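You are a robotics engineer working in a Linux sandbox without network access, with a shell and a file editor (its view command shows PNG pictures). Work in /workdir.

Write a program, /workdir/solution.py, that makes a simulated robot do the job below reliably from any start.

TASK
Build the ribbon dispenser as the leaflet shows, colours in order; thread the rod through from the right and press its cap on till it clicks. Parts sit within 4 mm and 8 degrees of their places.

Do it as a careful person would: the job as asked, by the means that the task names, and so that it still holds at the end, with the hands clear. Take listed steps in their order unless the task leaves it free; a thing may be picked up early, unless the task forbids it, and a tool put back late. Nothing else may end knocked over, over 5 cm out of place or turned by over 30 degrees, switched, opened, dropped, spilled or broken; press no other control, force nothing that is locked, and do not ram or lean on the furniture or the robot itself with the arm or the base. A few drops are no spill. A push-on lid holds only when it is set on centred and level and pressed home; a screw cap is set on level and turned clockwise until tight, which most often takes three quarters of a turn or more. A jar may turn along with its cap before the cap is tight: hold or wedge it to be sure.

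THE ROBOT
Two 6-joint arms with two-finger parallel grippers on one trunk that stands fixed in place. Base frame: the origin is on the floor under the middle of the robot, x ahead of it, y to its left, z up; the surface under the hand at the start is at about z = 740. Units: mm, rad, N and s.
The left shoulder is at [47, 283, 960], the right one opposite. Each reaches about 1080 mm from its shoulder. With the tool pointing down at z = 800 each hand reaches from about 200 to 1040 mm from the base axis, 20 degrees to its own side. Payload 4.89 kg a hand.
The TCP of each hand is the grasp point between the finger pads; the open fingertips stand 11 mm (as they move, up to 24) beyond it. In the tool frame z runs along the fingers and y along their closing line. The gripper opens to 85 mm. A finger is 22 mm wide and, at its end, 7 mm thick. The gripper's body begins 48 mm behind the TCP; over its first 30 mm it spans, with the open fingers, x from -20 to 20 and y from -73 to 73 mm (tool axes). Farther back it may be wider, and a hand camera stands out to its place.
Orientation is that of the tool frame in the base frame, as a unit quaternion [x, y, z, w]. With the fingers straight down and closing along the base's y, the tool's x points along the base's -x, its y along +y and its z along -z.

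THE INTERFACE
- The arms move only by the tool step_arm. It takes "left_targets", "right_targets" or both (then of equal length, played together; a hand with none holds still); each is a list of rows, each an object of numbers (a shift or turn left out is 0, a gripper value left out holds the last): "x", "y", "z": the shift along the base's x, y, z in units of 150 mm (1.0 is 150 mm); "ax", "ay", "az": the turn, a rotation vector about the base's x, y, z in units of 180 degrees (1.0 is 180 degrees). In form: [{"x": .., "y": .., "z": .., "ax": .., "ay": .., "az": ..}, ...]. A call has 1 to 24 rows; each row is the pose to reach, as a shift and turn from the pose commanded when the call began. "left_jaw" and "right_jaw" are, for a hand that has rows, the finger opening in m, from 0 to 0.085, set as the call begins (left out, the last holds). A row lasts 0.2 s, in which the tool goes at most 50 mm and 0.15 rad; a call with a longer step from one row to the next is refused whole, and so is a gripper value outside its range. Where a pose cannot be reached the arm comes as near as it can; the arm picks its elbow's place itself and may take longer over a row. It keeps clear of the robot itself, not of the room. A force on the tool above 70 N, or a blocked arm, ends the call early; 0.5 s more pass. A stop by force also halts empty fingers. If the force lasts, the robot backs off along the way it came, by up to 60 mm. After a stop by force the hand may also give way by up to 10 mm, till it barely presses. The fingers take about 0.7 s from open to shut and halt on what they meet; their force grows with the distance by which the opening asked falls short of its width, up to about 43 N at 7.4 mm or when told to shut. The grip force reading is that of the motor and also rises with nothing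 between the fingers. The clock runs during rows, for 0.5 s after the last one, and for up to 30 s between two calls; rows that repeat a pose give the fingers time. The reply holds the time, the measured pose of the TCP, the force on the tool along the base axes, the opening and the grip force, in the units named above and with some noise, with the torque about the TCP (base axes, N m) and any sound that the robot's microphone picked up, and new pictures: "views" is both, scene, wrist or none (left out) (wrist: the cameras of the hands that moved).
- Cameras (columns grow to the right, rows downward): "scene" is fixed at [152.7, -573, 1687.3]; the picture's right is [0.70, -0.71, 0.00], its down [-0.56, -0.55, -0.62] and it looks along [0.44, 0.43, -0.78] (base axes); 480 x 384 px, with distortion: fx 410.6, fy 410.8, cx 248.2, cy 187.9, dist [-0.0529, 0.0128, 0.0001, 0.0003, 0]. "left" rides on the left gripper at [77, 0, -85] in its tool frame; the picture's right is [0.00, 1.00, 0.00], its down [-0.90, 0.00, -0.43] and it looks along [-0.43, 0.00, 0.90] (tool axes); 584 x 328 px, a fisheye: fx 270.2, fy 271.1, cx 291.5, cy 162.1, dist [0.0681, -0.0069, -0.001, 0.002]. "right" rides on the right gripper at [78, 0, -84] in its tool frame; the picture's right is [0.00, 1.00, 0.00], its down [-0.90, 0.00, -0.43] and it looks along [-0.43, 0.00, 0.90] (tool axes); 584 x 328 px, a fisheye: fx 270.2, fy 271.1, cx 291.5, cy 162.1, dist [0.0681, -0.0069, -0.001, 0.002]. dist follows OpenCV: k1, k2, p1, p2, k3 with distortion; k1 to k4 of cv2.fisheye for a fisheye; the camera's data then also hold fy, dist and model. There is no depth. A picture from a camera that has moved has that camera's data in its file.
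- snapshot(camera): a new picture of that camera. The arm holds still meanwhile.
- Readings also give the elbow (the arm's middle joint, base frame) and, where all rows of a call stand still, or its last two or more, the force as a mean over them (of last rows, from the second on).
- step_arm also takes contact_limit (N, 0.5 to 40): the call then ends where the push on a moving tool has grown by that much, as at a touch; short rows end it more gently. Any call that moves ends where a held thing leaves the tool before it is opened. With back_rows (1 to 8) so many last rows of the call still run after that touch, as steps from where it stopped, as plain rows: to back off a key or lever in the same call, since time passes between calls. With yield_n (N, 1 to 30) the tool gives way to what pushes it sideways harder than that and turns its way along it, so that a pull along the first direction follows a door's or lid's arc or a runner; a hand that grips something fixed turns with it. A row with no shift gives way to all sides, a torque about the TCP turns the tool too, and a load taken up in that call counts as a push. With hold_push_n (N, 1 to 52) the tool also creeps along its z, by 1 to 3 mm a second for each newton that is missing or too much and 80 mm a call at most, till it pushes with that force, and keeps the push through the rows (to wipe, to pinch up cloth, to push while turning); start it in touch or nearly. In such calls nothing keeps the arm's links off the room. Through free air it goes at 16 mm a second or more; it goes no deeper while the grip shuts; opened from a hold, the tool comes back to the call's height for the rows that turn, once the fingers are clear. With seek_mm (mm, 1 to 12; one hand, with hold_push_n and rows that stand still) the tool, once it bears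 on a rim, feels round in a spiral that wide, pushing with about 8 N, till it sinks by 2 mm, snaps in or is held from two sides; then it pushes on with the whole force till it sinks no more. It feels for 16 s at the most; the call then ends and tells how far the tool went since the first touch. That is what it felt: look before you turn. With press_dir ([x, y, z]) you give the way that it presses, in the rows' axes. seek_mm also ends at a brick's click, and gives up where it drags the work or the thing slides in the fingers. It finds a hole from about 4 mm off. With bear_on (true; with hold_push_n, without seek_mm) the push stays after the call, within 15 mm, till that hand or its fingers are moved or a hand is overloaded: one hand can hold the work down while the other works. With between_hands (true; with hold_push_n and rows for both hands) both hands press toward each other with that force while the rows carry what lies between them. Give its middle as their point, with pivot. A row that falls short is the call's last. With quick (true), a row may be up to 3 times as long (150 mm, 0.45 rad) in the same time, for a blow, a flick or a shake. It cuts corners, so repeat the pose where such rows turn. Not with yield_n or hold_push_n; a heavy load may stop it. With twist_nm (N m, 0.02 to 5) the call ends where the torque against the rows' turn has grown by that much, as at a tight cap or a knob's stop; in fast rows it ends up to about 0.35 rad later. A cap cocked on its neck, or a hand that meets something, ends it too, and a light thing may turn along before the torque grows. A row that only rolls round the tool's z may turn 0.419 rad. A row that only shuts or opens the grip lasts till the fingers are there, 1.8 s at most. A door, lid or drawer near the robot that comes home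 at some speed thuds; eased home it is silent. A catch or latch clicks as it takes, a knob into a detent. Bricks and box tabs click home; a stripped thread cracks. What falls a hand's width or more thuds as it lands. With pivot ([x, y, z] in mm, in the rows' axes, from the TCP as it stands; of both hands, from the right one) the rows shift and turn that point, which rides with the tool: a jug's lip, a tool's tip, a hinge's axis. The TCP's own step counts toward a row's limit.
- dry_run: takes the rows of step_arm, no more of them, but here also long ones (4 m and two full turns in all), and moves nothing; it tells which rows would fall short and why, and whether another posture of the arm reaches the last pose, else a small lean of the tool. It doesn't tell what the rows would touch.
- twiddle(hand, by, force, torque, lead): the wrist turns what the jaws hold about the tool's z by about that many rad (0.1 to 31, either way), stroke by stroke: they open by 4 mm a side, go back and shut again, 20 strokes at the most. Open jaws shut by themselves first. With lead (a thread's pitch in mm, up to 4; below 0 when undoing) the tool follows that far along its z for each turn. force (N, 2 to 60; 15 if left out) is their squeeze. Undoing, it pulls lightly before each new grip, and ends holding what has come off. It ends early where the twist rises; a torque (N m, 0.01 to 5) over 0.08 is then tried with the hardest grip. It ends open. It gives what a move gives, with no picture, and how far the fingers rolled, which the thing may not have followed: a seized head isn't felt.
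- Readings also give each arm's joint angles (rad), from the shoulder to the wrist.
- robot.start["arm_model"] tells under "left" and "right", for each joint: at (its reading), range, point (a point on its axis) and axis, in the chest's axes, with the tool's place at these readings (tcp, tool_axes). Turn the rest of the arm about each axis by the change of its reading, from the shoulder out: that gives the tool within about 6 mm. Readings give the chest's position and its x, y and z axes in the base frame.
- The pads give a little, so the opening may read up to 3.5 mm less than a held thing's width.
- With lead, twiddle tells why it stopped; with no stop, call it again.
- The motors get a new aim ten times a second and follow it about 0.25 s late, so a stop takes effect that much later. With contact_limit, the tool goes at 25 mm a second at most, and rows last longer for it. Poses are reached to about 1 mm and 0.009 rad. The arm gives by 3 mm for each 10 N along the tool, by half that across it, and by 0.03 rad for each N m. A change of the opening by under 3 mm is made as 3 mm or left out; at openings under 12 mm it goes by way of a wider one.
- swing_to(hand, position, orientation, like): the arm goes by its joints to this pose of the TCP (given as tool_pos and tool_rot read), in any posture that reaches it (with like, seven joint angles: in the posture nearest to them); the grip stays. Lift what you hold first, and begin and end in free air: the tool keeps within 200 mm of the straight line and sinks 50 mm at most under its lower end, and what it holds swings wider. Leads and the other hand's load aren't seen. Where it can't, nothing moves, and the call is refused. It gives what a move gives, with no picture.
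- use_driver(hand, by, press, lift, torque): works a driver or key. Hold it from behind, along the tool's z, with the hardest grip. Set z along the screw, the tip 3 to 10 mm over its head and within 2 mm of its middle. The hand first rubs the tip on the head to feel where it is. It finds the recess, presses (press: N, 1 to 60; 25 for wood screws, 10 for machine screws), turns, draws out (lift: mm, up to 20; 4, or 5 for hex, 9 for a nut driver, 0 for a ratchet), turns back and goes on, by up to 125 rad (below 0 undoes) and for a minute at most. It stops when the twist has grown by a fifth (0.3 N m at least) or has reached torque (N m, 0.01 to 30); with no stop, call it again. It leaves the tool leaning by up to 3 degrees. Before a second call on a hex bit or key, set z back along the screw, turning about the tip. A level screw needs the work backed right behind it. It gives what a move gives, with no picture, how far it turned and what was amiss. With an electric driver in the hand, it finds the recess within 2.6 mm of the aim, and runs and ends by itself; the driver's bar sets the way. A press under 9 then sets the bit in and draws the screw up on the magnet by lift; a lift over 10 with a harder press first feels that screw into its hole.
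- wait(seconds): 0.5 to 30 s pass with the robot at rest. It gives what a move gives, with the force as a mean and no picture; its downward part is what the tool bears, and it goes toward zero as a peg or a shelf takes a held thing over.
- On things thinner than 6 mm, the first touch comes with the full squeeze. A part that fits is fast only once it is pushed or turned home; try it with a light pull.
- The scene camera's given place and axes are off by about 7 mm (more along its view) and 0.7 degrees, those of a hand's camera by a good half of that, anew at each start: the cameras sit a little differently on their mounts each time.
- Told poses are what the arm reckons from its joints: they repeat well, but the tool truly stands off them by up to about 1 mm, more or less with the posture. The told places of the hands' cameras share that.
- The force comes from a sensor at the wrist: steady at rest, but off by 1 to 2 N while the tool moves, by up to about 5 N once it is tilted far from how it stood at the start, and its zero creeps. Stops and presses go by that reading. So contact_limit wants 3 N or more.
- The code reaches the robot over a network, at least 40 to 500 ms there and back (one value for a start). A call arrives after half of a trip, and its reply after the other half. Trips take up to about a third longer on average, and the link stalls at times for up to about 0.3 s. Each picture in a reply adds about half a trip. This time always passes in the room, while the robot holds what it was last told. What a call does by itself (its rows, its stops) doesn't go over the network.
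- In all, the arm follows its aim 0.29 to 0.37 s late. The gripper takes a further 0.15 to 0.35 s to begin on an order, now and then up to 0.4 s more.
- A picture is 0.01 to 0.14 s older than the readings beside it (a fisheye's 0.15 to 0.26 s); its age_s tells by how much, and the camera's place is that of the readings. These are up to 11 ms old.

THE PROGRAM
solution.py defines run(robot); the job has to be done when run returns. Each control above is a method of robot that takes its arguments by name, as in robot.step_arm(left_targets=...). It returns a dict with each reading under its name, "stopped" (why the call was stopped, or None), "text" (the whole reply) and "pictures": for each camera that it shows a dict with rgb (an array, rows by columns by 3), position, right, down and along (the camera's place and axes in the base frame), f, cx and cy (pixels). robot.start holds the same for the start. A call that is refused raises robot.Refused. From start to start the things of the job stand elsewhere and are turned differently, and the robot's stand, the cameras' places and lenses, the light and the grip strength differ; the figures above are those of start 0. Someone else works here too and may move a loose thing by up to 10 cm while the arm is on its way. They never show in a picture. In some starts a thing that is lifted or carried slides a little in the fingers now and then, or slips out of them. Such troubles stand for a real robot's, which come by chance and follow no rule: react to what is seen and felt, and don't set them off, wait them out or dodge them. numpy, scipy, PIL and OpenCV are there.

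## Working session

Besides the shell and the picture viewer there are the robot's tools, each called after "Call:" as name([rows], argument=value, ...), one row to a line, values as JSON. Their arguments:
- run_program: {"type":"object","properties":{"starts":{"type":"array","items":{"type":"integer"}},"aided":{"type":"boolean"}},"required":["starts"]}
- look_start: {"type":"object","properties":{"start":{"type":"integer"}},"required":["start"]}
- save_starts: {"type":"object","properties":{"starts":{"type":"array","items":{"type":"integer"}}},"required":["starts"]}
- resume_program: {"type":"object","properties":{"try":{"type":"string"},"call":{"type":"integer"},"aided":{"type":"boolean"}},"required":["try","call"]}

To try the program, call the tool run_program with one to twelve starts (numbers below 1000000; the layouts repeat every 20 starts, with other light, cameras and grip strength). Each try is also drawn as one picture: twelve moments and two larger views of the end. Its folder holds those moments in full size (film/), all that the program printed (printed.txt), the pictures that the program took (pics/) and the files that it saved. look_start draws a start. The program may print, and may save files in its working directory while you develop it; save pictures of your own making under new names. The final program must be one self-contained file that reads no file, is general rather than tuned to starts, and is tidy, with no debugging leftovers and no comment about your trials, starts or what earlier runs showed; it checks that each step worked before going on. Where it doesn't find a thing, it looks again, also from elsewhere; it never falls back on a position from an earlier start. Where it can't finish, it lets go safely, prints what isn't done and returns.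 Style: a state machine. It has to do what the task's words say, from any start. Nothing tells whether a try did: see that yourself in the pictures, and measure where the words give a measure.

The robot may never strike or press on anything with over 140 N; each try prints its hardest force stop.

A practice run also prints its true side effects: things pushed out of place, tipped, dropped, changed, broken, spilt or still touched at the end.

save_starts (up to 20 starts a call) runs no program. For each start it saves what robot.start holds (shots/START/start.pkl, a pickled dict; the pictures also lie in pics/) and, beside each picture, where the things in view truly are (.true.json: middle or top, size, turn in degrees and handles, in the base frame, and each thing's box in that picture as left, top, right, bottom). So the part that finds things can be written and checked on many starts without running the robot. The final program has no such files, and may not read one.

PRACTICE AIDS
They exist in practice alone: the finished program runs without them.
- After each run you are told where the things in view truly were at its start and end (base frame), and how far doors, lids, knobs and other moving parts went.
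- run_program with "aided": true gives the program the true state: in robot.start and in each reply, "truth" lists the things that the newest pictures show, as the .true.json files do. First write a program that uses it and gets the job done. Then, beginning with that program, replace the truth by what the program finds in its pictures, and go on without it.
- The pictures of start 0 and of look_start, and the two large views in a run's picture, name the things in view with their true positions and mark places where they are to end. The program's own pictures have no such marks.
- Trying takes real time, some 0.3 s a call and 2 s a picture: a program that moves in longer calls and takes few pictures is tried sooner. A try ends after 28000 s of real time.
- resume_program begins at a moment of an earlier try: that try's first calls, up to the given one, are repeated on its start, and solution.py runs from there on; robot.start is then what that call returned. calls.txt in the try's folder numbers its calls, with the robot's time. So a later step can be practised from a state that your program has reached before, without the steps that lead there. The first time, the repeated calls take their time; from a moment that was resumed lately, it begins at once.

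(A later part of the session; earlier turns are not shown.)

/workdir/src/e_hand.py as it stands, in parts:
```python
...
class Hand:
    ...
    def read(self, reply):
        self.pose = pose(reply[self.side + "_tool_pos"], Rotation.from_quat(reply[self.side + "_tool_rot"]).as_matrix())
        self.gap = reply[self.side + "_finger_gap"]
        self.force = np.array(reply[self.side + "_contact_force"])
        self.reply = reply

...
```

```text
                                                                                                                                                                                                                                                                                                                                                                                                                                                                                                                                                                                                                                                                                                                                                                                                                                                                                                                                                                                                                                                                                                                                                                                                                                                                                                                                                                                                                                                                                                                                                                                                                                                                                                                                                                                                                                                                                                                                                                                                                          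                                                                                                                                                                                                                                                                                                                                                                                                                                                                                                                        .

start 34: the program ran to its end; ended at 1059 s after 466 calls; force stops 0; side effects: none; picture: runs/020_start34/film.png
truly, at the start (base frame, mm): dispenser base middle [708.0, -91.0, 758.0], turned -143.0 degrees; end plate middle [688.0, 311.0, 776.0], turned -95.0 degrees; end plate middle [683.0, 251.0, 776.0], turned -95.0 degrees; plywood divider middle [768.0, 304.0, 773.0], turned -95.0 degrees; plywood divider middle [763.0, 251.0, 773.0], turned -95.0 degrees; plywood divider middle [758.0, 197.0, 773.0], turned -95.0 degrees; plywood divider middle [754.0, 143.0, 773.0], turned -95.0 degrees; taped ribbon roll middle [655.0, -518.0, 759.0], turned 145.0 degrees; taped ribbon roll middle [674.0, -309.0, 766.0], turned 170.0 degrees; taped ribbon roll middle [775.0, -482.0, 766.0], turned 135.0 degrees; taped ribbon roll middle [674.0, -420.0, 766.0], turned -105.0 degrees; taped ribbon roll middle [760.0, -314.0, 766.0], turned 107.0 degrees; headed rod middle [602.0, -356.0, 768.0], turned -107.0 degrees; ribbon guide middle [599.0, 190.0, 767.0], turned 75.0 degrees; rod cap middle [676.0, 171.0, 764.0], turned -95.0 degrees; ribbon board middle [701.0, -381.0, 755.0], turned -105.0 degrees
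truly, at the end (base frame, mm): dispenser base middle [649.0, -76.0, 758.0], turned -90.0 degrees; end plate middle [657.0, 6.0, 784.0], turned -90.0 degrees; end plate middle [656.0, -158.0, 784.0], turned -90.0 degrees; plywood divider middle [656.0, -124.0, 781.0], turned -90.0 degrees; plywood divider middle [657.0, -92.0, 781.0], turned -90.0 degrees; taped ribbon roll middle [658.0, -12.0, 790.0], turned 180.0 degrees; taped ribbon roll middle [656.0, -43.0, 790.0], turned 180.0 degrees; taped ribbon roll middle [657.0, -76.0, 790.0], turned 0.0 degrees; taped ribbon roll middle [656.0, -108.0, 790.0], turned 0.0 degrees; taped ribbon roll middle [657.0, -139.0, 790.0], turned 180.0 degrees; headed rod middle [656.0, -79.0, 789.0], turned -46.0 degrees; ribbon guide middle [607.0, -76.0, 775.0], turned 90.0 degrees; rod cap middle [657.0, 20.0, 789.0], turned 0.0 degrees; ribbon board middle [701.0, -381.0, 755.0], turned -105.0 degrees; satin petal box middle [560.0, -755.0, 755.0], turned -91.0 degrees; divider board middle [676.0, 231.0, 747.0], turned -95.0 degrees
lt.
END calls 466 real 1084 cpu 99 clock 1059.2
                                                                                                                                                                                                                                                                                                                                                                                                                                                                                                                                                                                                                                                                                                                                                                                                                                                                                                                                                                                                                                                                                                                                                                                                                                                                                                        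                                                                                                                                                                                                                                                                                                                                                                                                                                                                                                                                                                                                                                                                                                                                                                                                                                                                                                                                                                                                                                                                                                                                                                                                                                          .

start 35: the program ran to its end; ended at 1305 s after 533 calls; force stops 0; side effects: none; picture: runs/020_start35/film.png
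truly, at the start (base frame, mm): dispenser base middle [555.0, -75.0, 758.0], turned 103.0 degrees; end plate middle [616.0, 306.0, 776.0], turned -82.0 degrees; end plate middle [624.0, 245.0, 776.0], turned -82.0 degrees; plywood divider middle [695.0, 317.0, 773.0], turned -82.0 degrees; plywood divider middle [702.0, 263.0, 773.0], turned -82.0 degrees; plywood divider middle [710.0, 210.0, 773.0], turned -82.0 degrees; plywood divider middle [717.0, 156.0, 773.0], turned -82.0 degrees; taped ribbon roll middle [735.0, -502.0, 764.0], turned -150.0 degrees; taped ribbon roll middle [598.0, -332.0, 766.0], turned -92.0 degrees; taped ribbon roll middle [731.0, -393.0, 766.0], turned 19.0 degrees; taped ribbon roll middle [579.0, -421.0, 766.0], turned -115.0 degrees; taped ribbon roll middle [728.0, -258.0, 764.0], turned -14.0 degrees; headed rod middle [509.0, -375.0, 768.0], turned -90.0 degrees; ribbon guide middle [625.0, 66.0, 753.0], turned 179.0 degrees; rod cap middle [579.0, 181.0, 764.0], turned 79.0 degrees; ribbon board middle [611.0, -377.0, 755.0], turned -92.0 degrees
truly, at the end (base frame, mm): dispenser base middle [597.0, -97.0, 758.0], turned -90.0 degrees; end plate middle [605.0, -15.0, 784.0], turned -90.0 degrees; end plate middle [605.0, -179.0, 784.0], turned -90.0 degrees; plywood divider middle [605.0, -145.0, 781.0], turned 90.0 degrees; plywood divider middle [605.0, -113.0, 781.0], turned -90.0 degrees; taped ribbon roll middle [604.0, -33.0, 790.0], turned 180.0 degrees; taped ribbon roll middle [606.0, -65.0, 790.0], turned 0.0 degrees; taped ribbon roll middle [605.0, -96.0, 790.0], turned -180.0 degrees; taped ribbon roll middle [604.0, -129.0, 790.0], turned 0.0 degrees; taped ribbon roll middle [605.0, -159.0, 790.0],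 turned 180.0 degrees; headed rod middle [605.0, -100.0, 789.0], turned -84.0 degrees; ribbon guide middle [555.0, -97.0, 775.0], turned 90.0 degrees; rod cap middle [605.0, -1.0, 789.0], turned 180.0 degrees; ribbon board middle [611.0, -377.0, 755.0], turned -92.0 degrees; satin petal box middle [460.0, -755.0, 755.0], turned -91.0 degrees; hair clip box middle [560.0, -755.0, 756.0], turned -90.0 degrees
t.
END calls 533 real 1335 cpu 155 clock 1304.5
                                                                                                                                                                                                                                                                                                                                                                                                                                                                                                                                                                                                                                                                                                                                                                                                                                                                                                                                                                                                                                                                                                                                                                                                                                                                                                                                                                                                                                                                                                                                                                                                                                                                                                                                                                                                                                                                                                                                                                                                                     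                                                                                                                                                                                                                                                                                                                                                                                                                                                                                                                             .

start 36: the program ran to its end; ended at 1113 s after 412 calls; force stops 0; side effects: none; picture: runs/020_start36/film.png
truly, at the start (base frame, mm): dispenser base middle [700.0, -23.0, 758.0], turned 153.0 degrees; end plate middle [631.0, 372.0, 776.0], turned -90.0 degrees; end plate middle [631.0, 311.0, 776.0], turned -90.0 degrees; plywood divider middle [711.0, 373.0, 773.0], turned -90.0 degrees; plywood divider middle [711.0, 319.0, 773.0], turned -90.0 degrees; plywood divider middle [712.0, 265.0, 773.0], turned -90.0 degrees; plywood divider middle [712.0, 211.0, 773.0], turned -90.0 degrees; taped ribbon roll middle [741.0, -416.0, 752.0], turned 114.0 degrees; taped ribbon roll middle [615.0, -215.0, 766.0], turned -90.0 degrees; taped ribbon roll middle [740.0, -181.0, 766.0], turned -150.0 degrees; taped ribbon roll middle [615.0, -305.0, 766.0], turned -90.0 degrees; taped ribbon roll middle [459.0, -347.0, 752.0], turned -70.0 degrees; headed rod middle [528.0, -262.0, 768.0], turned -92.0 degrees; ribbon guide middle [813.0, 360.0, 753.0], turned -73.0 degrees; rod cap middle [617.0, 270.0, 764.0], turned -33.0 degrees; divider board middle [626.0, 291.0, 747.0], turned -90.0 degrees
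truly, at the end (base frame, mm): dispenser base middle [649.0, -5.0, 758.0], turned -90.0 degrees; end plate middle [657.0, 77.0, 784.0], turned -90.0 degrees; end plate middle [656.0, -87.0, 784.0], turned -90.0 degrees; plywood divider middle [656.0, -53.0, 781.0], turned -90.0 degrees; plywood divider middle [656.0, -21.0, 781.0], turned -91.0 degrees; plywood divider middle [657.0, 11.0, 781.0], turned -91.0 degrees; plywood divider middle [657.0, 43.0, 781.0], turned -91.0 degrees; taped ribbon roll middle [656.0, 59.0, 790.0], turned 0.0 degrees; taped ribbon roll middle [657.0, 28.0, 790.0], turned 179.0 degrees; taped ribbon roll middle [658.0, -5.0, 790.0], turned 0.0 degrees; taped ribbon roll middle [656.0, -36.0, 790.0], turned 0.0 degrees; taped ribbon roll middle [657.0, -68.0, 790.0], turned 0.0 degrees; headed rod middle [657.0, -9.0, 789.0], turned 0.0 degrees; ribbon guide middle [607.0, -5.0, 775.0], turned -91.0 degrees; rod cap middle [657.0, 91.0, 789.0], turned 0.0 degrees; satin petal box middle [510.0, -655.0, 755.0], turned -91.0 degrees
t.
END calls 412 real 1094 cpu 103 clock 1113.2
                                                                                                                                                                                                                                                                                                                                                                                                                                                                                                                                                                                                                                                                                                                                                                                                                                                                                                                                                                                                                                                                                                                                                                                                                                                                                                                     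                                                                                                                                                                                                                                                                                                                                                                                                                                                                                                                                                                                                                                                                                                                                                                                                                                                                                                                                                                                                                                                                                                                                                                                                                             .
```

```bash
cd /workdir; cat > brief.py <<'E'
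import sys,glob,re
for d in sorted(glob.glob(f'runs/{sys.argv[1]}*'),key=lambda d:(d.split('_')[0],int(re.findall(r'\d+',d)[-1]))):
    L=[l for l in open(d+'/printed.txt').read().split('\n') if l.strip(' .=')]; out=[]; n=0; seen={}
    for l in L:
        m=re.match(r'#(\d+) (\w+)',l)
        if m: n=m[1]
        if re.match(r'[A-Z_]+: |Not |Traceback|\w*Error|     plan',l) and 'injected' not in l or 'left the tool' in l or m and m[2]=='PUSH':
            l=re.sub(r' +',' ',l.strip()).replace('the ','').replace('is not where it was','lost').replace('dropped ','')[:125]; k=re.sub(r'[-\d. ]+','',l)
            seen[k]=seen.get(k,0)+1
            if seen[k]<4 or 'FAULT' in l: out.append(f'{n} {l}')
    print('==',d[5:],L[-1][4:]); print('\n'.join('  '+o for o in out))
E
python brief.py 020
```

```text
== 020_start24 calls 287 real 1268 cpu 358 clock 1031.7
  36 #38 stopped in row 10 (left hand): held thing left tool; commanded pose is now measured one []
  36 MOVE_BASE: base slipped out of fingers
  38 #39 stopped in row 2 (left hand): held thing left tool; commanded pose is now measured one []
  38 RECOVER: base slipped out of fingers
  120 #121 stopped in row 8 (left hand): held thing left tool; commanded pose is now measured one []
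  120 LINE_UP: right arm did not get through (stopped in row 8 (left hand): held thing left tool; commanded pose is now measured on
  123 SEARCH: divider is nowhere on table
  177 SEARCH: divider is nowhere on table
  231 SEARCH: divider is nowhere on table
  285 Not done: divider, divider, divider, white roll, green roll, red roll, yellow roll, purple roll, rod, cap, guide
== 020_start25 calls 527 real 1496 cpu 305 clock 1456.4
  57 FAULT: end plate line_up row 0 of 1 at [ 614. -102. 854.] base [ 81. 9. 114.] up [ 0. -0. 1.]
  81 FAULT: end plate line_up row 0 of 1 at [613. 62. 854.] base [-83. 9. 114.] up [0. 0. 1.]
  122 FAULT: divider carry row 7 of 8 at [613. -5. 882.] base [-16. 8. 142.] up [-0. 0. 1.]
  146 plan: hold 21 left merit -6 up [0.6 0.06 0.8 ] spot None
  216 FAULT: white roll carry row 3 of 28 at [ 621. -521. 829.] base [500. 14. 89.] up [0.2 0.1 1. ]
  290 plan: hold 1 right merit 18 up [-0. 0. 1.] spot None
  296 FAULT: red roll lift row 0 of 1 at [ 388. -384. 766.] base [ 362. -218. 26.] up [-0. 0. 1.]
  314 plan: hold 1 right merit 16 up [-0. -0. 1.] spot None
  348 FAULT: yellow roll carry row 11 of 13 at [ 613. -171. 818.] base [151. 8. 78.] up [1. 0. 0.]
  357 SEARCH: yellow roll is nowhere on table
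  413 SEARCH: yellow roll is nowhere on table
  469 SEARCH: yellow roll is nowhere on table
  525 Not done: yellow roll, purple roll, rod, cap, guide
== 020_start26 calls 546 real 1291 cpu 136 clock 1333.1
  31 plan: hold 1 left merit 27 up [0. 0. 1.] spot None
  76 FAULT: end plate line_up row 3 of 7 at [614. 138. 832.] base [-82. 8. 92.] up [ 0. -0. 1.]
  99 plan: hold 50 left merit -12 up [0. 1. 0.] spot [854. 390. 744.]
  117 plan: hold 78 left merit -13 up [ 1. -0. -0.] spot None
  228 FAULT: white roll carry row 10 of 23 at [ 634. -263. 830.] base [319. 28. 90.] up [ 0. -0. 1.]
  281 FAULT: green roll carry row 6 of 13 at [614. -94. 816.] base [150. 9. 76.] up [0.9 0. 0.5]
  423 FAULT: rod line_up row 0 of 1 at [ 613. -143. 790.] base [199. 9. 50.] up [-0. -0. 1.]
  504 FAULT: guide carry row 6 of 7 at [542. 88. 801.] base [-31. -63. 61.] up [-0. 0. 1.]
== 020_start27 calls 497 real 1605 cpu 417 clock 1471.5
  55 FAULT: end plate carry row 4 of 12 at [715. 109. 826.] base [-193. 62. 86.] up [-0. -0. 1.]
  72 plan: hold 47 left merit -8 up [0.91 0.01 0.4 ] spot [579. 415. 744.]
  90 plan: hold 28 left merit -13 up [ 1. -0. -0.] spot None
  116 FAULT: end plate line_up row 5 of 7 at [663. -3. 817.] base [-82. 9. 77.] up [0. 0. 1.]
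  131 LOWER: end plate does not go in
  143 LINE_UP: end plate is not seen in fingers
  164 VERIFY: end plate lost
  185 plan: hold 80 left merit -9 up [-0. 1. 0.] spot [579. 415. 744.]
  202 plan: hold 28 left merit -13 up [ 1. -0. -0.] spot None
  229 FAULT: divider line_up row 6 of 7 at [663. -36. 807.] base [-48. 9. 67.] up [ 0. -0. 1.]
  256 FAULT: divider carry row 3 of 10 at [794. 142. 883.] base [-225. 141. 143.] up [ 0. -0. 1.]
  274 plan: hold 30 left merit -16 up [ 1. 0. -0.] spot [560. 424. 742.]
  293 plan: hold 66 left merit -15 up [ 1. -0. 0.] spot None
  322 FAULT: divider line_up row 1 of 7 at [ 662. -100. 844.] base [ 16. 8. 104.] up [-0. 0. 1.]
  332 SEARCH: divider is nowhere on table
  387 SEARCH: divider is nowhere on table
  441 SEARCH: divider is nowhere on table
  495 Not done: divider, divider, white roll, green roll, red roll, yellow roll, purple roll, rod, cap, guide
== 020_start28 calls 411 real 1070 cpu 116 clock 954.6
  280 #283 stopped in row 6 (right hand): held thing left tool; commanded pose is now measured one []
  280 CARRY: purple roll slipped out of fingers
  383 LINE_UP: base lost
== 020_start29 calls 487 real 1268 cpu 127 clock 1349.6
  233 FAULT: red roll carry row 11 of 13 at [699. -58. 818.] base [150. 8. 78.] up [1. 0. 0.]
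  308 TAKE: purple roll lost
  363 FAULT: rod carry row 0 of 3 at [ 620. -196. 795.] base [288. -71. 55.] up [-0. -0. 1.]
  441 FAULT: guide carry row 5 of 7 at [632. 131. 817.] base [-39. -60. 77.] up [ 0. -0. 1.]
  459 plan: hold 3 left merit -6 up [-0. -1. 0.] spot None
== 020_start30 calls 635 real 1517 cpu 192 clock 1618.5
  31 TAKE: base lost
  49 plan: hold 1 left merit 21 up [0. 0. 1.] spot None
  73 FAULT: end plate line_up row 1 of 7 at [ 689. -131. 847.] base [ 83. 8. 107.] up [-0. -0. 1.]
  95 plan: hold 28 left merit -10 up [ 1. -0. -0.] spot None
  123 FAULT: end plate carry row 1 of 11 at [843. 335. 816.] base [-383. 163. 76.] up [-0. -0. 1.]
  140 plan: hold 120 left merit -11 up [ 1. -0. 0.] spot [687. 395. 744.]
  157 plan: hold 26 left merit -10 up [ 1. -0. -0.] spot None
  240 FAULT: divider carry row 14 of 15 at [688. -97. 882.] base [ 49. 8. 142.] up [-0. -0. 1.]
  293 FAULT: white roll carry row 37 of 41 at [ 701. -222. 828.] base [174. 21. 88.] up [-0. 0. 1.]
  374 FAULT: red roll carry row 18 of 36 at [ 786. -281. 824.] base [232. 107. 84.] up [ 0.8 -0.2 0.6]
  427 FAULT: yellow roll carry row 1 of 10 at [ 688. -199. 827.] base [150. 8. 87.] up [1. 0. 0.]
  537 FAULT: cap carry row 10 of 16 at [715. 138. 786.] base [-187. 35. 46.] up [-1. -0.2 0.2]
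  593 FAULT: guide carry row 12 of 16 at [568. 36. 845.] base [ -84. -112. 105.] up [0. 0. 1.]
== 020_start31 calls 337 real 1151 cpu 168 clock 912.3
  57 #58 stopped in row 8 (left hand): held thing left tool; commanded pose is now measured one []
  57 CARRY: end plate slipped out of fingers
  120 LIFT: divider lost
  153 LIFT: divider lost
  180 LIFT: divider lost
  252 LOWER: divider does not go in
  269 #278 stopped in row 3 (left hand): held thing left tool; commanded pose is now measured one []
  269 LOWER: divider slipped out of fingers
  280 SEARCH: divider is nowhere on table
  335 Not done: divider, divider, divider, divider, white roll, green roll, red roll, yellow roll, purple roll, rod, cap, guide
== 020_start33 calls 486 real 1165 cpu 123 clock 1136.3
  233 FAULT: red roll carry row 19 of 40 at [ 685. -314. 824.] base [223. 45. 84.] up [ 0.9 -0.2 0.4]
  314 FAULT: purple roll carry row 5 of 29 at [ 747. -266. 827.] base [176. 107. 87.] up [0.4 0.3 0.9]
  366 FAULT: rod carry row 0 of 6 at [ 473. -421. 794.] base [ 330. -167. 54.] up [ 0. -0. 1.]
  443 FAULT: guide carry row 2 of 14 at [690. 269. 817.] base [-358. 52. 77.] up [-0. 0. 1.]
== 020_start34 calls 466 real 1084 cpu 99 clock 1059.2
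  236 FAULT: red roll carry row 11 of 34 at [ 738. -403. 824.] base [326. 90. 84.] up [0.7 0.1 0.7]
  345 FAULT: rod lift row 0 of 1 at [ 603. -357. 782.] base [281. -44. 42.] up [-0. 0. 1.]
  423 FAULT: guide carry row 1 of 9 at [599. 189. 817.] base [-263. -49. 77.] up [ 0. -0. 1.]
== 020_start35 calls 533 real 1335 cpu 155 clock 1304.5
  75 FAULT: end plate line_up row 5 of 7 at [605. -16. 817.] base [-81. 8. 77.] up [-0. 0. 1.]
  121 FAULT: divider carry row 1 of 11 at [710. 209. 841.] base [-307. 113. 101.] up [0. 0. 1.]
  183 FAULT: divider carry row 12 of 15 at [619. -68. 882.] base [-29. 22. 142.] up [ 0. -0. 1.]
  201 plan: hold 50 left merit -24 up [ 1. 0. -0.] spot [800. 241. 742.]
  220 plan: hold 68 left merit -13 up [ 1. -0. -0.] spot None
  239 LOCATE: white roll lost
  380 FAULT: purple roll carry row 8 of 36 at [ 703. -263. 824.] base [166. 107. 84.] up [0.8 0.1 0.6]
  487 FAULT: guide carry row 9 of 16 at [587. -22. 847.] base [-75. -10. 107.] up [-0. 0. 1.]
  504 plan: hold 3 left merit -7 up [-0. -1. 0.] spot None
== 020_start36 calls 412 real 1094 cpu 103 clock 1113.2
  31 plan: hold 1 left merit 27 up [0. 0. 1.] spot None
  282 plan: hold 1 right merit 22 up [-0. 0. 1.] spot None
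  317 FAULT: rod carry row 2 of 4 at [ 593. -234. 792.] base [228. -55. 52.] up [0. 0. 1.]
```

```bash
cd /workdir && wc -l src/*.py dbg.py && cat src/a_*.py src/b_*.py
```

```text
   227 src/a_geometry.py
   143 src/b_shapes.py
   260 src/c_vision.py
   213 src/d_search.py
   201 src/e_hand.py
   138 src/f_bench.py
   229 src/g_parts.py
   386 src/h_workshop.py
   310 src/i_job.py
   110 dbg.py
  2217 total
"""Builds the ribbon dispenser of the leaflet with two arms and their hand cameras.

Lengths are in mm, angles in degrees unless a name says otherwise, poses are 4 x 4 matrices.
"""
from contextlib import suppress
from copy import copy
from enum import Enum
from functools import cached_property, lru_cache
from itertools import chain, product
from typing import NamedTuple

import cv2
import numpy as np
from scipy import fft
from scipy.ndimage import gaussian_filter1d
from scipy.spatial.transform import Rotation

# ====================================================================== geometry

X, Y, Z = np.eye(3)
EYE = np.eye(4)


def pose(position=(0, 0, 0), rotation=np.eye(3)):
    result = np.eye(4)
    result[:3, :3], result[:3, 3] = rotation, position
    return result


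def shift(x=0.0, y=0.0, z=0.0):
    return pose((x, y, z))


def turn(axis, degrees):
    return twist(np.r_[0, 0, 0, np.asarray(axis) * np.radians(degrees)])


def twist(step):
    """The pose of a shift and a rotation vector (rad)."""
    return pose(step[:3], Rotation.from_rotvec(step[3:]).as_matrix())


def untwist(frame):
    return np.r_[frame[:3, 3], Rotation.from_matrix(frame[:3, :3]).as_rotvec()]


def flat(x, y, z, yaw):
    return shift(x, y, z) @ turn(Z, yaw)


def inverse(frame):
    return pose(-frame[:3, :3].T @ frame[:3, 3], frame[:3, :3].T)


def carry(frame, points):
    return np.asarray(points, float) @ frame[:3, :3].T + frame[:3, 3]


def unit(vectors):
    return vectors / (np.linalg.norm(vectors, axis=-1, keepdims=True) + 1e-12)


def angle_between(a, b):
    return np.degrees(np.arccos(np.clip(unit(a) @ unit(b), -1, 1)))


def yaw_of(frame):
    return np.degrees(np.arctan2(frame[1, 0], frame[0, 0]))


def wrap(degrees):
    return (degrees + 180) % 360 - 180


def apart(a, b):
    """Distance and angle between two poses."""
    step = untwist(inverse(a) @ b)
    return np.linalg.norm(step[:3]), np.degrees(np.linalg.norm(step[3:]))


def swing(a, b):
    """The smallest rotation that takes direction a to direction b."""
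    return turn(unit(np.cross(a, b)), angle_between(a, b))


def leaning(degrees, azimuths):
    """Rotations by one angle about several level axes."""
    return [turn(turn(Z, azimuth)[:3, 0], degrees) for azimuth in azimuths]


def ramp(values, low, high):
    return np.clip((values - low) / (high - low), 0, 1)


def rectangle(x0, x1, y0, y1):
    return np.array([[x0, y0], [x1, y0], [x1, y1], [x0, y1]], float)


def arc(radius, start=0.0, sweep=360.0, centre=(0, 0)):
    count = int(sweep / (9 if radius > 15 else 15))
    angles = np.radians(start + np.linspace(0, sweep, count + 1))
    points = np.c_[np.cos(angles), np.sin(angles)] * radius + centre
    return points[:-1] if sweep == 360 else points


class Solid:
    """A convex solid between two outlines that lie at two heights of a frame."""

    def __init__(self, outline, low, high, frame=EYE, top=None):
        count = len(outline)
        lower = carry(frame, np.c_[outline, np.full(count, low)])
        upper = carry(frame, np.c_[outline if top is None else top, np.full(count, high)])
        self.corners = np.r_[lower, upper]
        self.middle = self.corners.mean(0)
        self.radius = np.linalg.norm(self.corners - self.middle, axis=1).max()
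        sides = unit(np.cross(np.roll(lower, -1, 0) - lower, upper - lower))
        sides *= np.sign(((lower - self.middle) * sides).sum(1))[:, None]
        up = frame[:3, 2]
        self.normals = np.r_[sides, [-up, up]]
        self.offsets = (self.corners @ self.normals.T).max(0)
        self.edges = []
        for i in range(count):
            j = (i + 1) % count
            self.edges += [(lower[i], lower[j], sides[i], -up), (upper[i], upper[j], sides[i], up),
                           (lower[i], upper[i], sides[i], sides[i - 1])]
        self.skin = np.concatenate([np.linspace(a, b, 2 + int(np.linalg.norm(b - a) / 30)) for a, b, _, _ in self.edges])

    def distance(self, points):
        """How far points lie outside, at least; negative inside."""
        heights = points @ self.normals.T - self.offsets
        aside, beyond = heights[:, :-2].max(1), heights[:, -2:].max(1)
        return np.where(np.minimum(aside, beyond) > 0, np.hypot(aside, beyond), np.maximum(aside, beyond))

    def hides(self, points, eye, margin):
        """Which points the solid, grown by a margin, hides from an eye."""
        height = points @ self.normals.T - self.offsets - margin
        rate = (eye - points) @ self.normals.T
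        rate = np.where(abs(rate) < 1e-9, 1e-9, rate)
        crossing = -height / rate
        enter = np.where(rate < 0, crossing, 0).max(1)
        leave = np.where(rate > 0, crossing, 1).min(1)
        return np.maximum(enter, 0) < np.minimum(leave, 1)


def box(x0, x1, y0, y1, z0, z1):
    return Solid(rectangle(x0, x1, y0, y1), z0, z1)


def marking(outline, height, frame=EYE, facing=1):
    """The edges of a flat outline on a face: a slot, a hole or a label."""
    points, normal = carry(frame, np.c_[outline, np.full(len(outline), height)]), facing * frame[:3, 2]
    return [(a, b, normal, normal) for a, b in zip(points, np.roll(points, -1, 0))]


class Shape:
    """Convex solids, with points strung along the edges that a picture can show."""

    def __init__(self, solids, markings=(), step=3.0, unseen=()):
        self.solids = list(solids) + list(unseen)
        rows = []
        edges = [(edge, False) for solid in solids for edge in solid.edges] + [(edge, True) for edge in markings]
        for (a, b, left, right), drawn in edges:
            count = max(1, int(round(np.linalg.norm(b - a) / step)))
            sharp = left @ right > 0.99 if drawn else left @ right < 0.6
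            rows += [np.r_[a + (b - a) * (k + 0.5) / count, unit(b - a), left, right, sharp] for k in range(count)]
        rows = np.array(rows)
        self.points, self.tangents, self.left, self.right = np.split(rows[:, :12], 4, axis=1)
        self.sharp = rows[:, 12] > 0
        self.skin = np.concatenate([solid.corners for solid in self.solids] + [self.points[self.sharp]])
        self.middle = (self.skin.min(0) + self.skin.max(0)) / 2
        self.radius = np.linalg.norm(self.skin - self.middle, axis=1).max()

    @cached_property
    def core(self):
        """Points that are strewn through its inside."""
        points = np.random.default_rng(0).uniform(self.skin.min(0), self.skin.max(0), (6000, 3))
        return points[np.min([solid.distance(points) for solid in self.solids], 0) < -1.5][:150]

    def outline(self, eye):
        """Which edge points face an eye as a contour or as a crease."""
        sight = unit(eye - self.points)
        left, right = (sight * self.left).sum(1), (sight * self.right).sum(1)
        contour = (left > 0) != (right > 0)
        crease = self.sharp & (np.minimum(left, right) > 0.15)
        return (contour | crease) & (abs((sight * self.tangents).sum(1)) < 0.97)

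    def shown(self, eye):
        """The numbers of the edge points that an eye can see."""
        chosen = np.flatnonzero(self.outline(eye))
        return chosen[~self.hides(self.points[chosen], eye, -0.3)]

    def bottom(self, where):
        return carry(where, self.skin)[:, 2].min()

    def standing(self, rotation, point):
        """The pose, so turned, with the middle over a point and the bottom at its height."""
        middle = carry(rotation, self.middle)
        return shift(point[0] - middle[0], point[1] - middle[1], point[2] - self.bottom(rotation)) @ rotation

    def hides(self, points, eye, margin):
        hidden = np.zeros(len(points), bool)
        way = unit(eye - points)
        for solid in self.solids:
            near = np.linalg.norm(np.cross(solid.middle - points, way), axis=1) < solid.radius + 2 * abs(margin)
            near &= ~hidden
            if near.any():
                hidden[near] = solid.hides(points[near], eye, margin)
        return hidden

    def distance(self, points, limit=40.0):
        """The least distance of points from the shape, up to a limit."""
        for solid in self.solids:
            near = np.linalg.norm(points - solid.middle, axis=1) < solid.radius + limit
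            if near.any():
                limit = min(limit, solid.distance(points[near]).min())
        return limit


def room_between(shape_a, pose_a, shape_b, pose_b, limit=40.0):
    """About how far apart two shapes are, up to a limit; negative where they overlap."""
    b_in_a = inverse(pose_a) @ pose_b
    if np.linalg.norm(carry(b_in_a, shape_b.middle) - shape_a.middle) > shape_a.radius + shape_b.radius + limit:
        return limit
    limit = shape_a.distance(carry(b_in_a, shape_b.skin), limit)
    return shape_b.distance(carry(inverse(b_in_a), shape_a.skin), limit)


# ====================================================================== the things of the job

TABLE_Z = 740.0
BOARD_TOP, BOARD_HALF = 14.0, (115.0, 130.0)
BASE_TOP = 22.0
SLOT_DEPTH = 10.0
SLOT_Y = 8.0
HOLE_HEIGHT = 38.5
AXIS_HEIGHT = BASE_TOP - SLOT_DEPTH + HOLE_HEIGHT
END_X = 82.0
DIVIDER_XS = (-48.0, -16.0, 16.0, 48.0)
ROLL_XS = {"white": -64.0, "green": -32.0, "red": 0.0, "yellow": 32.0, "purple": 64.0}
PEG_X, PEG_Y = 88.0, -42.0
ROD_SHAFT, ROD_HEAD = 186.0, 16.0
ALONG_X = pose(rotation=np.array([Y, Z, X]).T)

# Where the parts wait, in the frames of their boards.
END_PLATE_STANDS = ((-19.5, 5.0), (-80.5, 5.0))
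DIVIDER_STANDS = ((80.7, 85.0), (26.9, 85.0), (-26.9, 85.0), (-80.7, 85.0))
ROD_STAND = (87.0, -102.0, 28.0)


def plate_shape(thickness, width, height, bore):
    """Origin in the middle of the foot, x across the faces, z up."""
    outline = np.r_[[[width / 2, 0]], arc(width / 2, 0, 180, (0, height - width / 2)), [[-width / 2, 0]]]
    hole = arc(bore / 2, centre=(0, HOLE_HEIGHT))
    holes = [edge for side in (-1, 1) for edge in marking(hole, side * thickness / 2, ALONG_X, side)]
    return Shape([Solid(outline, -thickness / 2, thickness / 2, ALONG_X)], holes, 2.5)


def base_shape():
    """Origin under the middle, x toward the rod's head, the pegs at -y."""
    mouths = [(x, 2.6, 20.8) for x in DIVIDER_XS] + [(x, 4.6, 25.8) for x in (-END_X, END_X)]
    lines = [edge for x, half_x, half_y in mouths
             for edge in marking(rectangle(x - half_x, x + half_x, SLOT_Y - half_y, SLOT_Y + half_y), BASE_TOP)]
    pegs = [Solid(arc(2.5, centre=(x, PEG_Y))[::2], BASE_TOP, BASE_TOP + 14) for x in (-PEG_X, PEG_X)]
    wedges = [Solid(np.array([[11, 0], [23.5, 0], [23.5, 7]]) * [side, 1] + [SLOT_Y, BASE_TOP], x - 12, x + 12, ALONG_X)
              for x in ROLL_XS.values() for side in (-1, 1)]
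    return Shape([box(-105, 105, -55, 55, 0, BASE_TOP)] + pegs, lines, unseen=wedges)


def roll_shape():
    """Origin in the middle, z along the bore."""
    rings = [edge for side in (-1, 1) for radius in (21.0, 5.5)
             for edge in marking(arc(radius), side * 12.5, facing=side)]
    return Shape([Solid(arc(28.0), -12.5, 12.5)], rings, 2.5)


def rod_shape():
    """Origin where the shaft leaves the head, x toward the head."""
    taper = Solid(arc(1.2), -ROD_SHAFT, 4 - ROD_SHAFT, ALONG_X, top=arc(3.3))
    shaft = Solid(arc(3.3), 4 - ROD_SHAFT, 0, ALONG_X)
    chamfer = Solid(arc(11.0), ROD_HEAD - 2, ROD_HEAD, ALONG_X, top=arc(9.0))
    return Shape([taper, shaft, Solid(arc(11.0), 0, ROD_HEAD - 2, ALONG_X), chamfer], step=6.0)


def cap_shape():
    """Origin in the middle, open toward -z."""
    hole = marking(arc(4.0), -10, facing=-1)
    return Shape([Solid(arc(10.6), -10, 8), Solid(arc(10.6), 8, 10, top=arc(8.6))], hole, 2.0)


def guide_shape():
    """Origin under the middle, x along the bar, z along the teeth."""
    teeth = [box(x - 1.6, x + 1.6, -4, 4, 12, 26) for x in (-80, -48, -16, 16, 48, 80)]
    holes = [edge for x in (-PEG_X, PEG_X) for edge in marking(arc(3.0, centre=(x, 0))[::2], 12)]
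    return Shape([box(-98, 98, -8, 8, 0, 12)] + teeth, holes, 2.5)


BOARD = Shape([Solid(rectangle(-1, 1, -1, 1) * BOARD_HALF, 0, BOARD_TOP)], step=4.0)
CRADLES = Shape([box(x - 5, x + 5, -113, -91, BOARD_TOP, 30) for x in (-56, 56)])
LEAFLET = Shape([Solid(np.array([[0, 0], [195, 0], [135, 268]]), -212, 212, ALONG_X)], step=12.0)
BASE = base_shape()
END_PLATE = plate_shape(8.0, 50.0, 63.5, 9.5)
DIVIDER = plate_shape(4.0, 40.0, 58.5, 12.0)
ROLL = roll_shape()
ROD = rod_shape()
CAP = cap_shape()
GUIDE = guide_shape()


class Thing:
    """A thing of the job: its shape, and its pose on the table or in the tool frame of the hand that holds it."""

    def __init__(self, name, shape, place):
        self.name, self.shape, self.place = name, shape, place
        self.parent = None  # the hand that holds it, or the thing that it rides on

    @property
    def pose(self):
        return self.place if self.parent is None else self.parent.pose @ self.place

    @property
    def middle(self):
        return carry(self.pose, self.shape.middle)

    def put(self, where, parent=None):
        self.parent = parent
        self.place = where if parent is None else inverse(parent.pose) @ where

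    def attach(self, parent):
        self.put(self.pose, parent)
        return self


# ====================================================================== the gripper

DOWN = turn(Y, 180)
CAMERA_IN_TOOL = pose((76.7, 0, -84.1), np.array([[0, 1, 0], [-0.903, 0, -0.43], [-0.43, 0, 0.903]]).T)


def finger_reach(gap):
    """How far the fingertips stand beyond the tool point at an opening."""
    return np.sqrt(57.5 ** 2 - (gap / 2 - 5.5) ** 2) - 33.7


def fingertip_shape(tip=9.5, inner=42.4, outer=50.3):
    """The contour that the open fingers' ends show to their own camera."""
    lines = []
    for side in (-1, 1):
        path = np.array([[9, outer, tip - 6], [9, outer, tip - 1], [9, outer - 1, tip], [9, inner + 1, tip],
                         [7, inner, tip], [-7, inner, tip]]) * [1, side, 1]
        lines += [(a, b, -Z, -Z) for a, b in zip(path[::2], path[1::2])]
    return Shape([], lines, 1.0)


FINGERTIPS = fingertip_shape()


@lru_cache(maxsize=None)
def gripper_shape(gap, with_camera=True):
    tip, half = finger_reach(gap), gap / 2
    solids = [box(-20, 20, -42, 42, -100, -48), Solid(arc(38.0)[::2], -200, -97), box(-56, -37, -22, 22, -122, -79)]
    for side in (-1, 1):
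        finger = np.array([[half, tip], [half + 7, tip], [half + 14, tip - 38], [half, tip - 38]])
        links = np.array([[half + 3, tip - 36], [half + 24, tip - 36], [half + 36, tip - 50], [40, -85], [6, -60]])
        links = cv2.convexHull(links.astype(np.float32))[:, 0]
        solids += [Solid(finger * [side, 1], -11, 11, ALONG_X), Solid(links * [side, 1], -19, 19, ALONG_X)]
    if with_camera:
        solids.append(Solid(rectangle(-15, 15, -16, 16), -28, 0, CAMERA_IN_TOOL))
    return Shape(solids, step=5.0)
```

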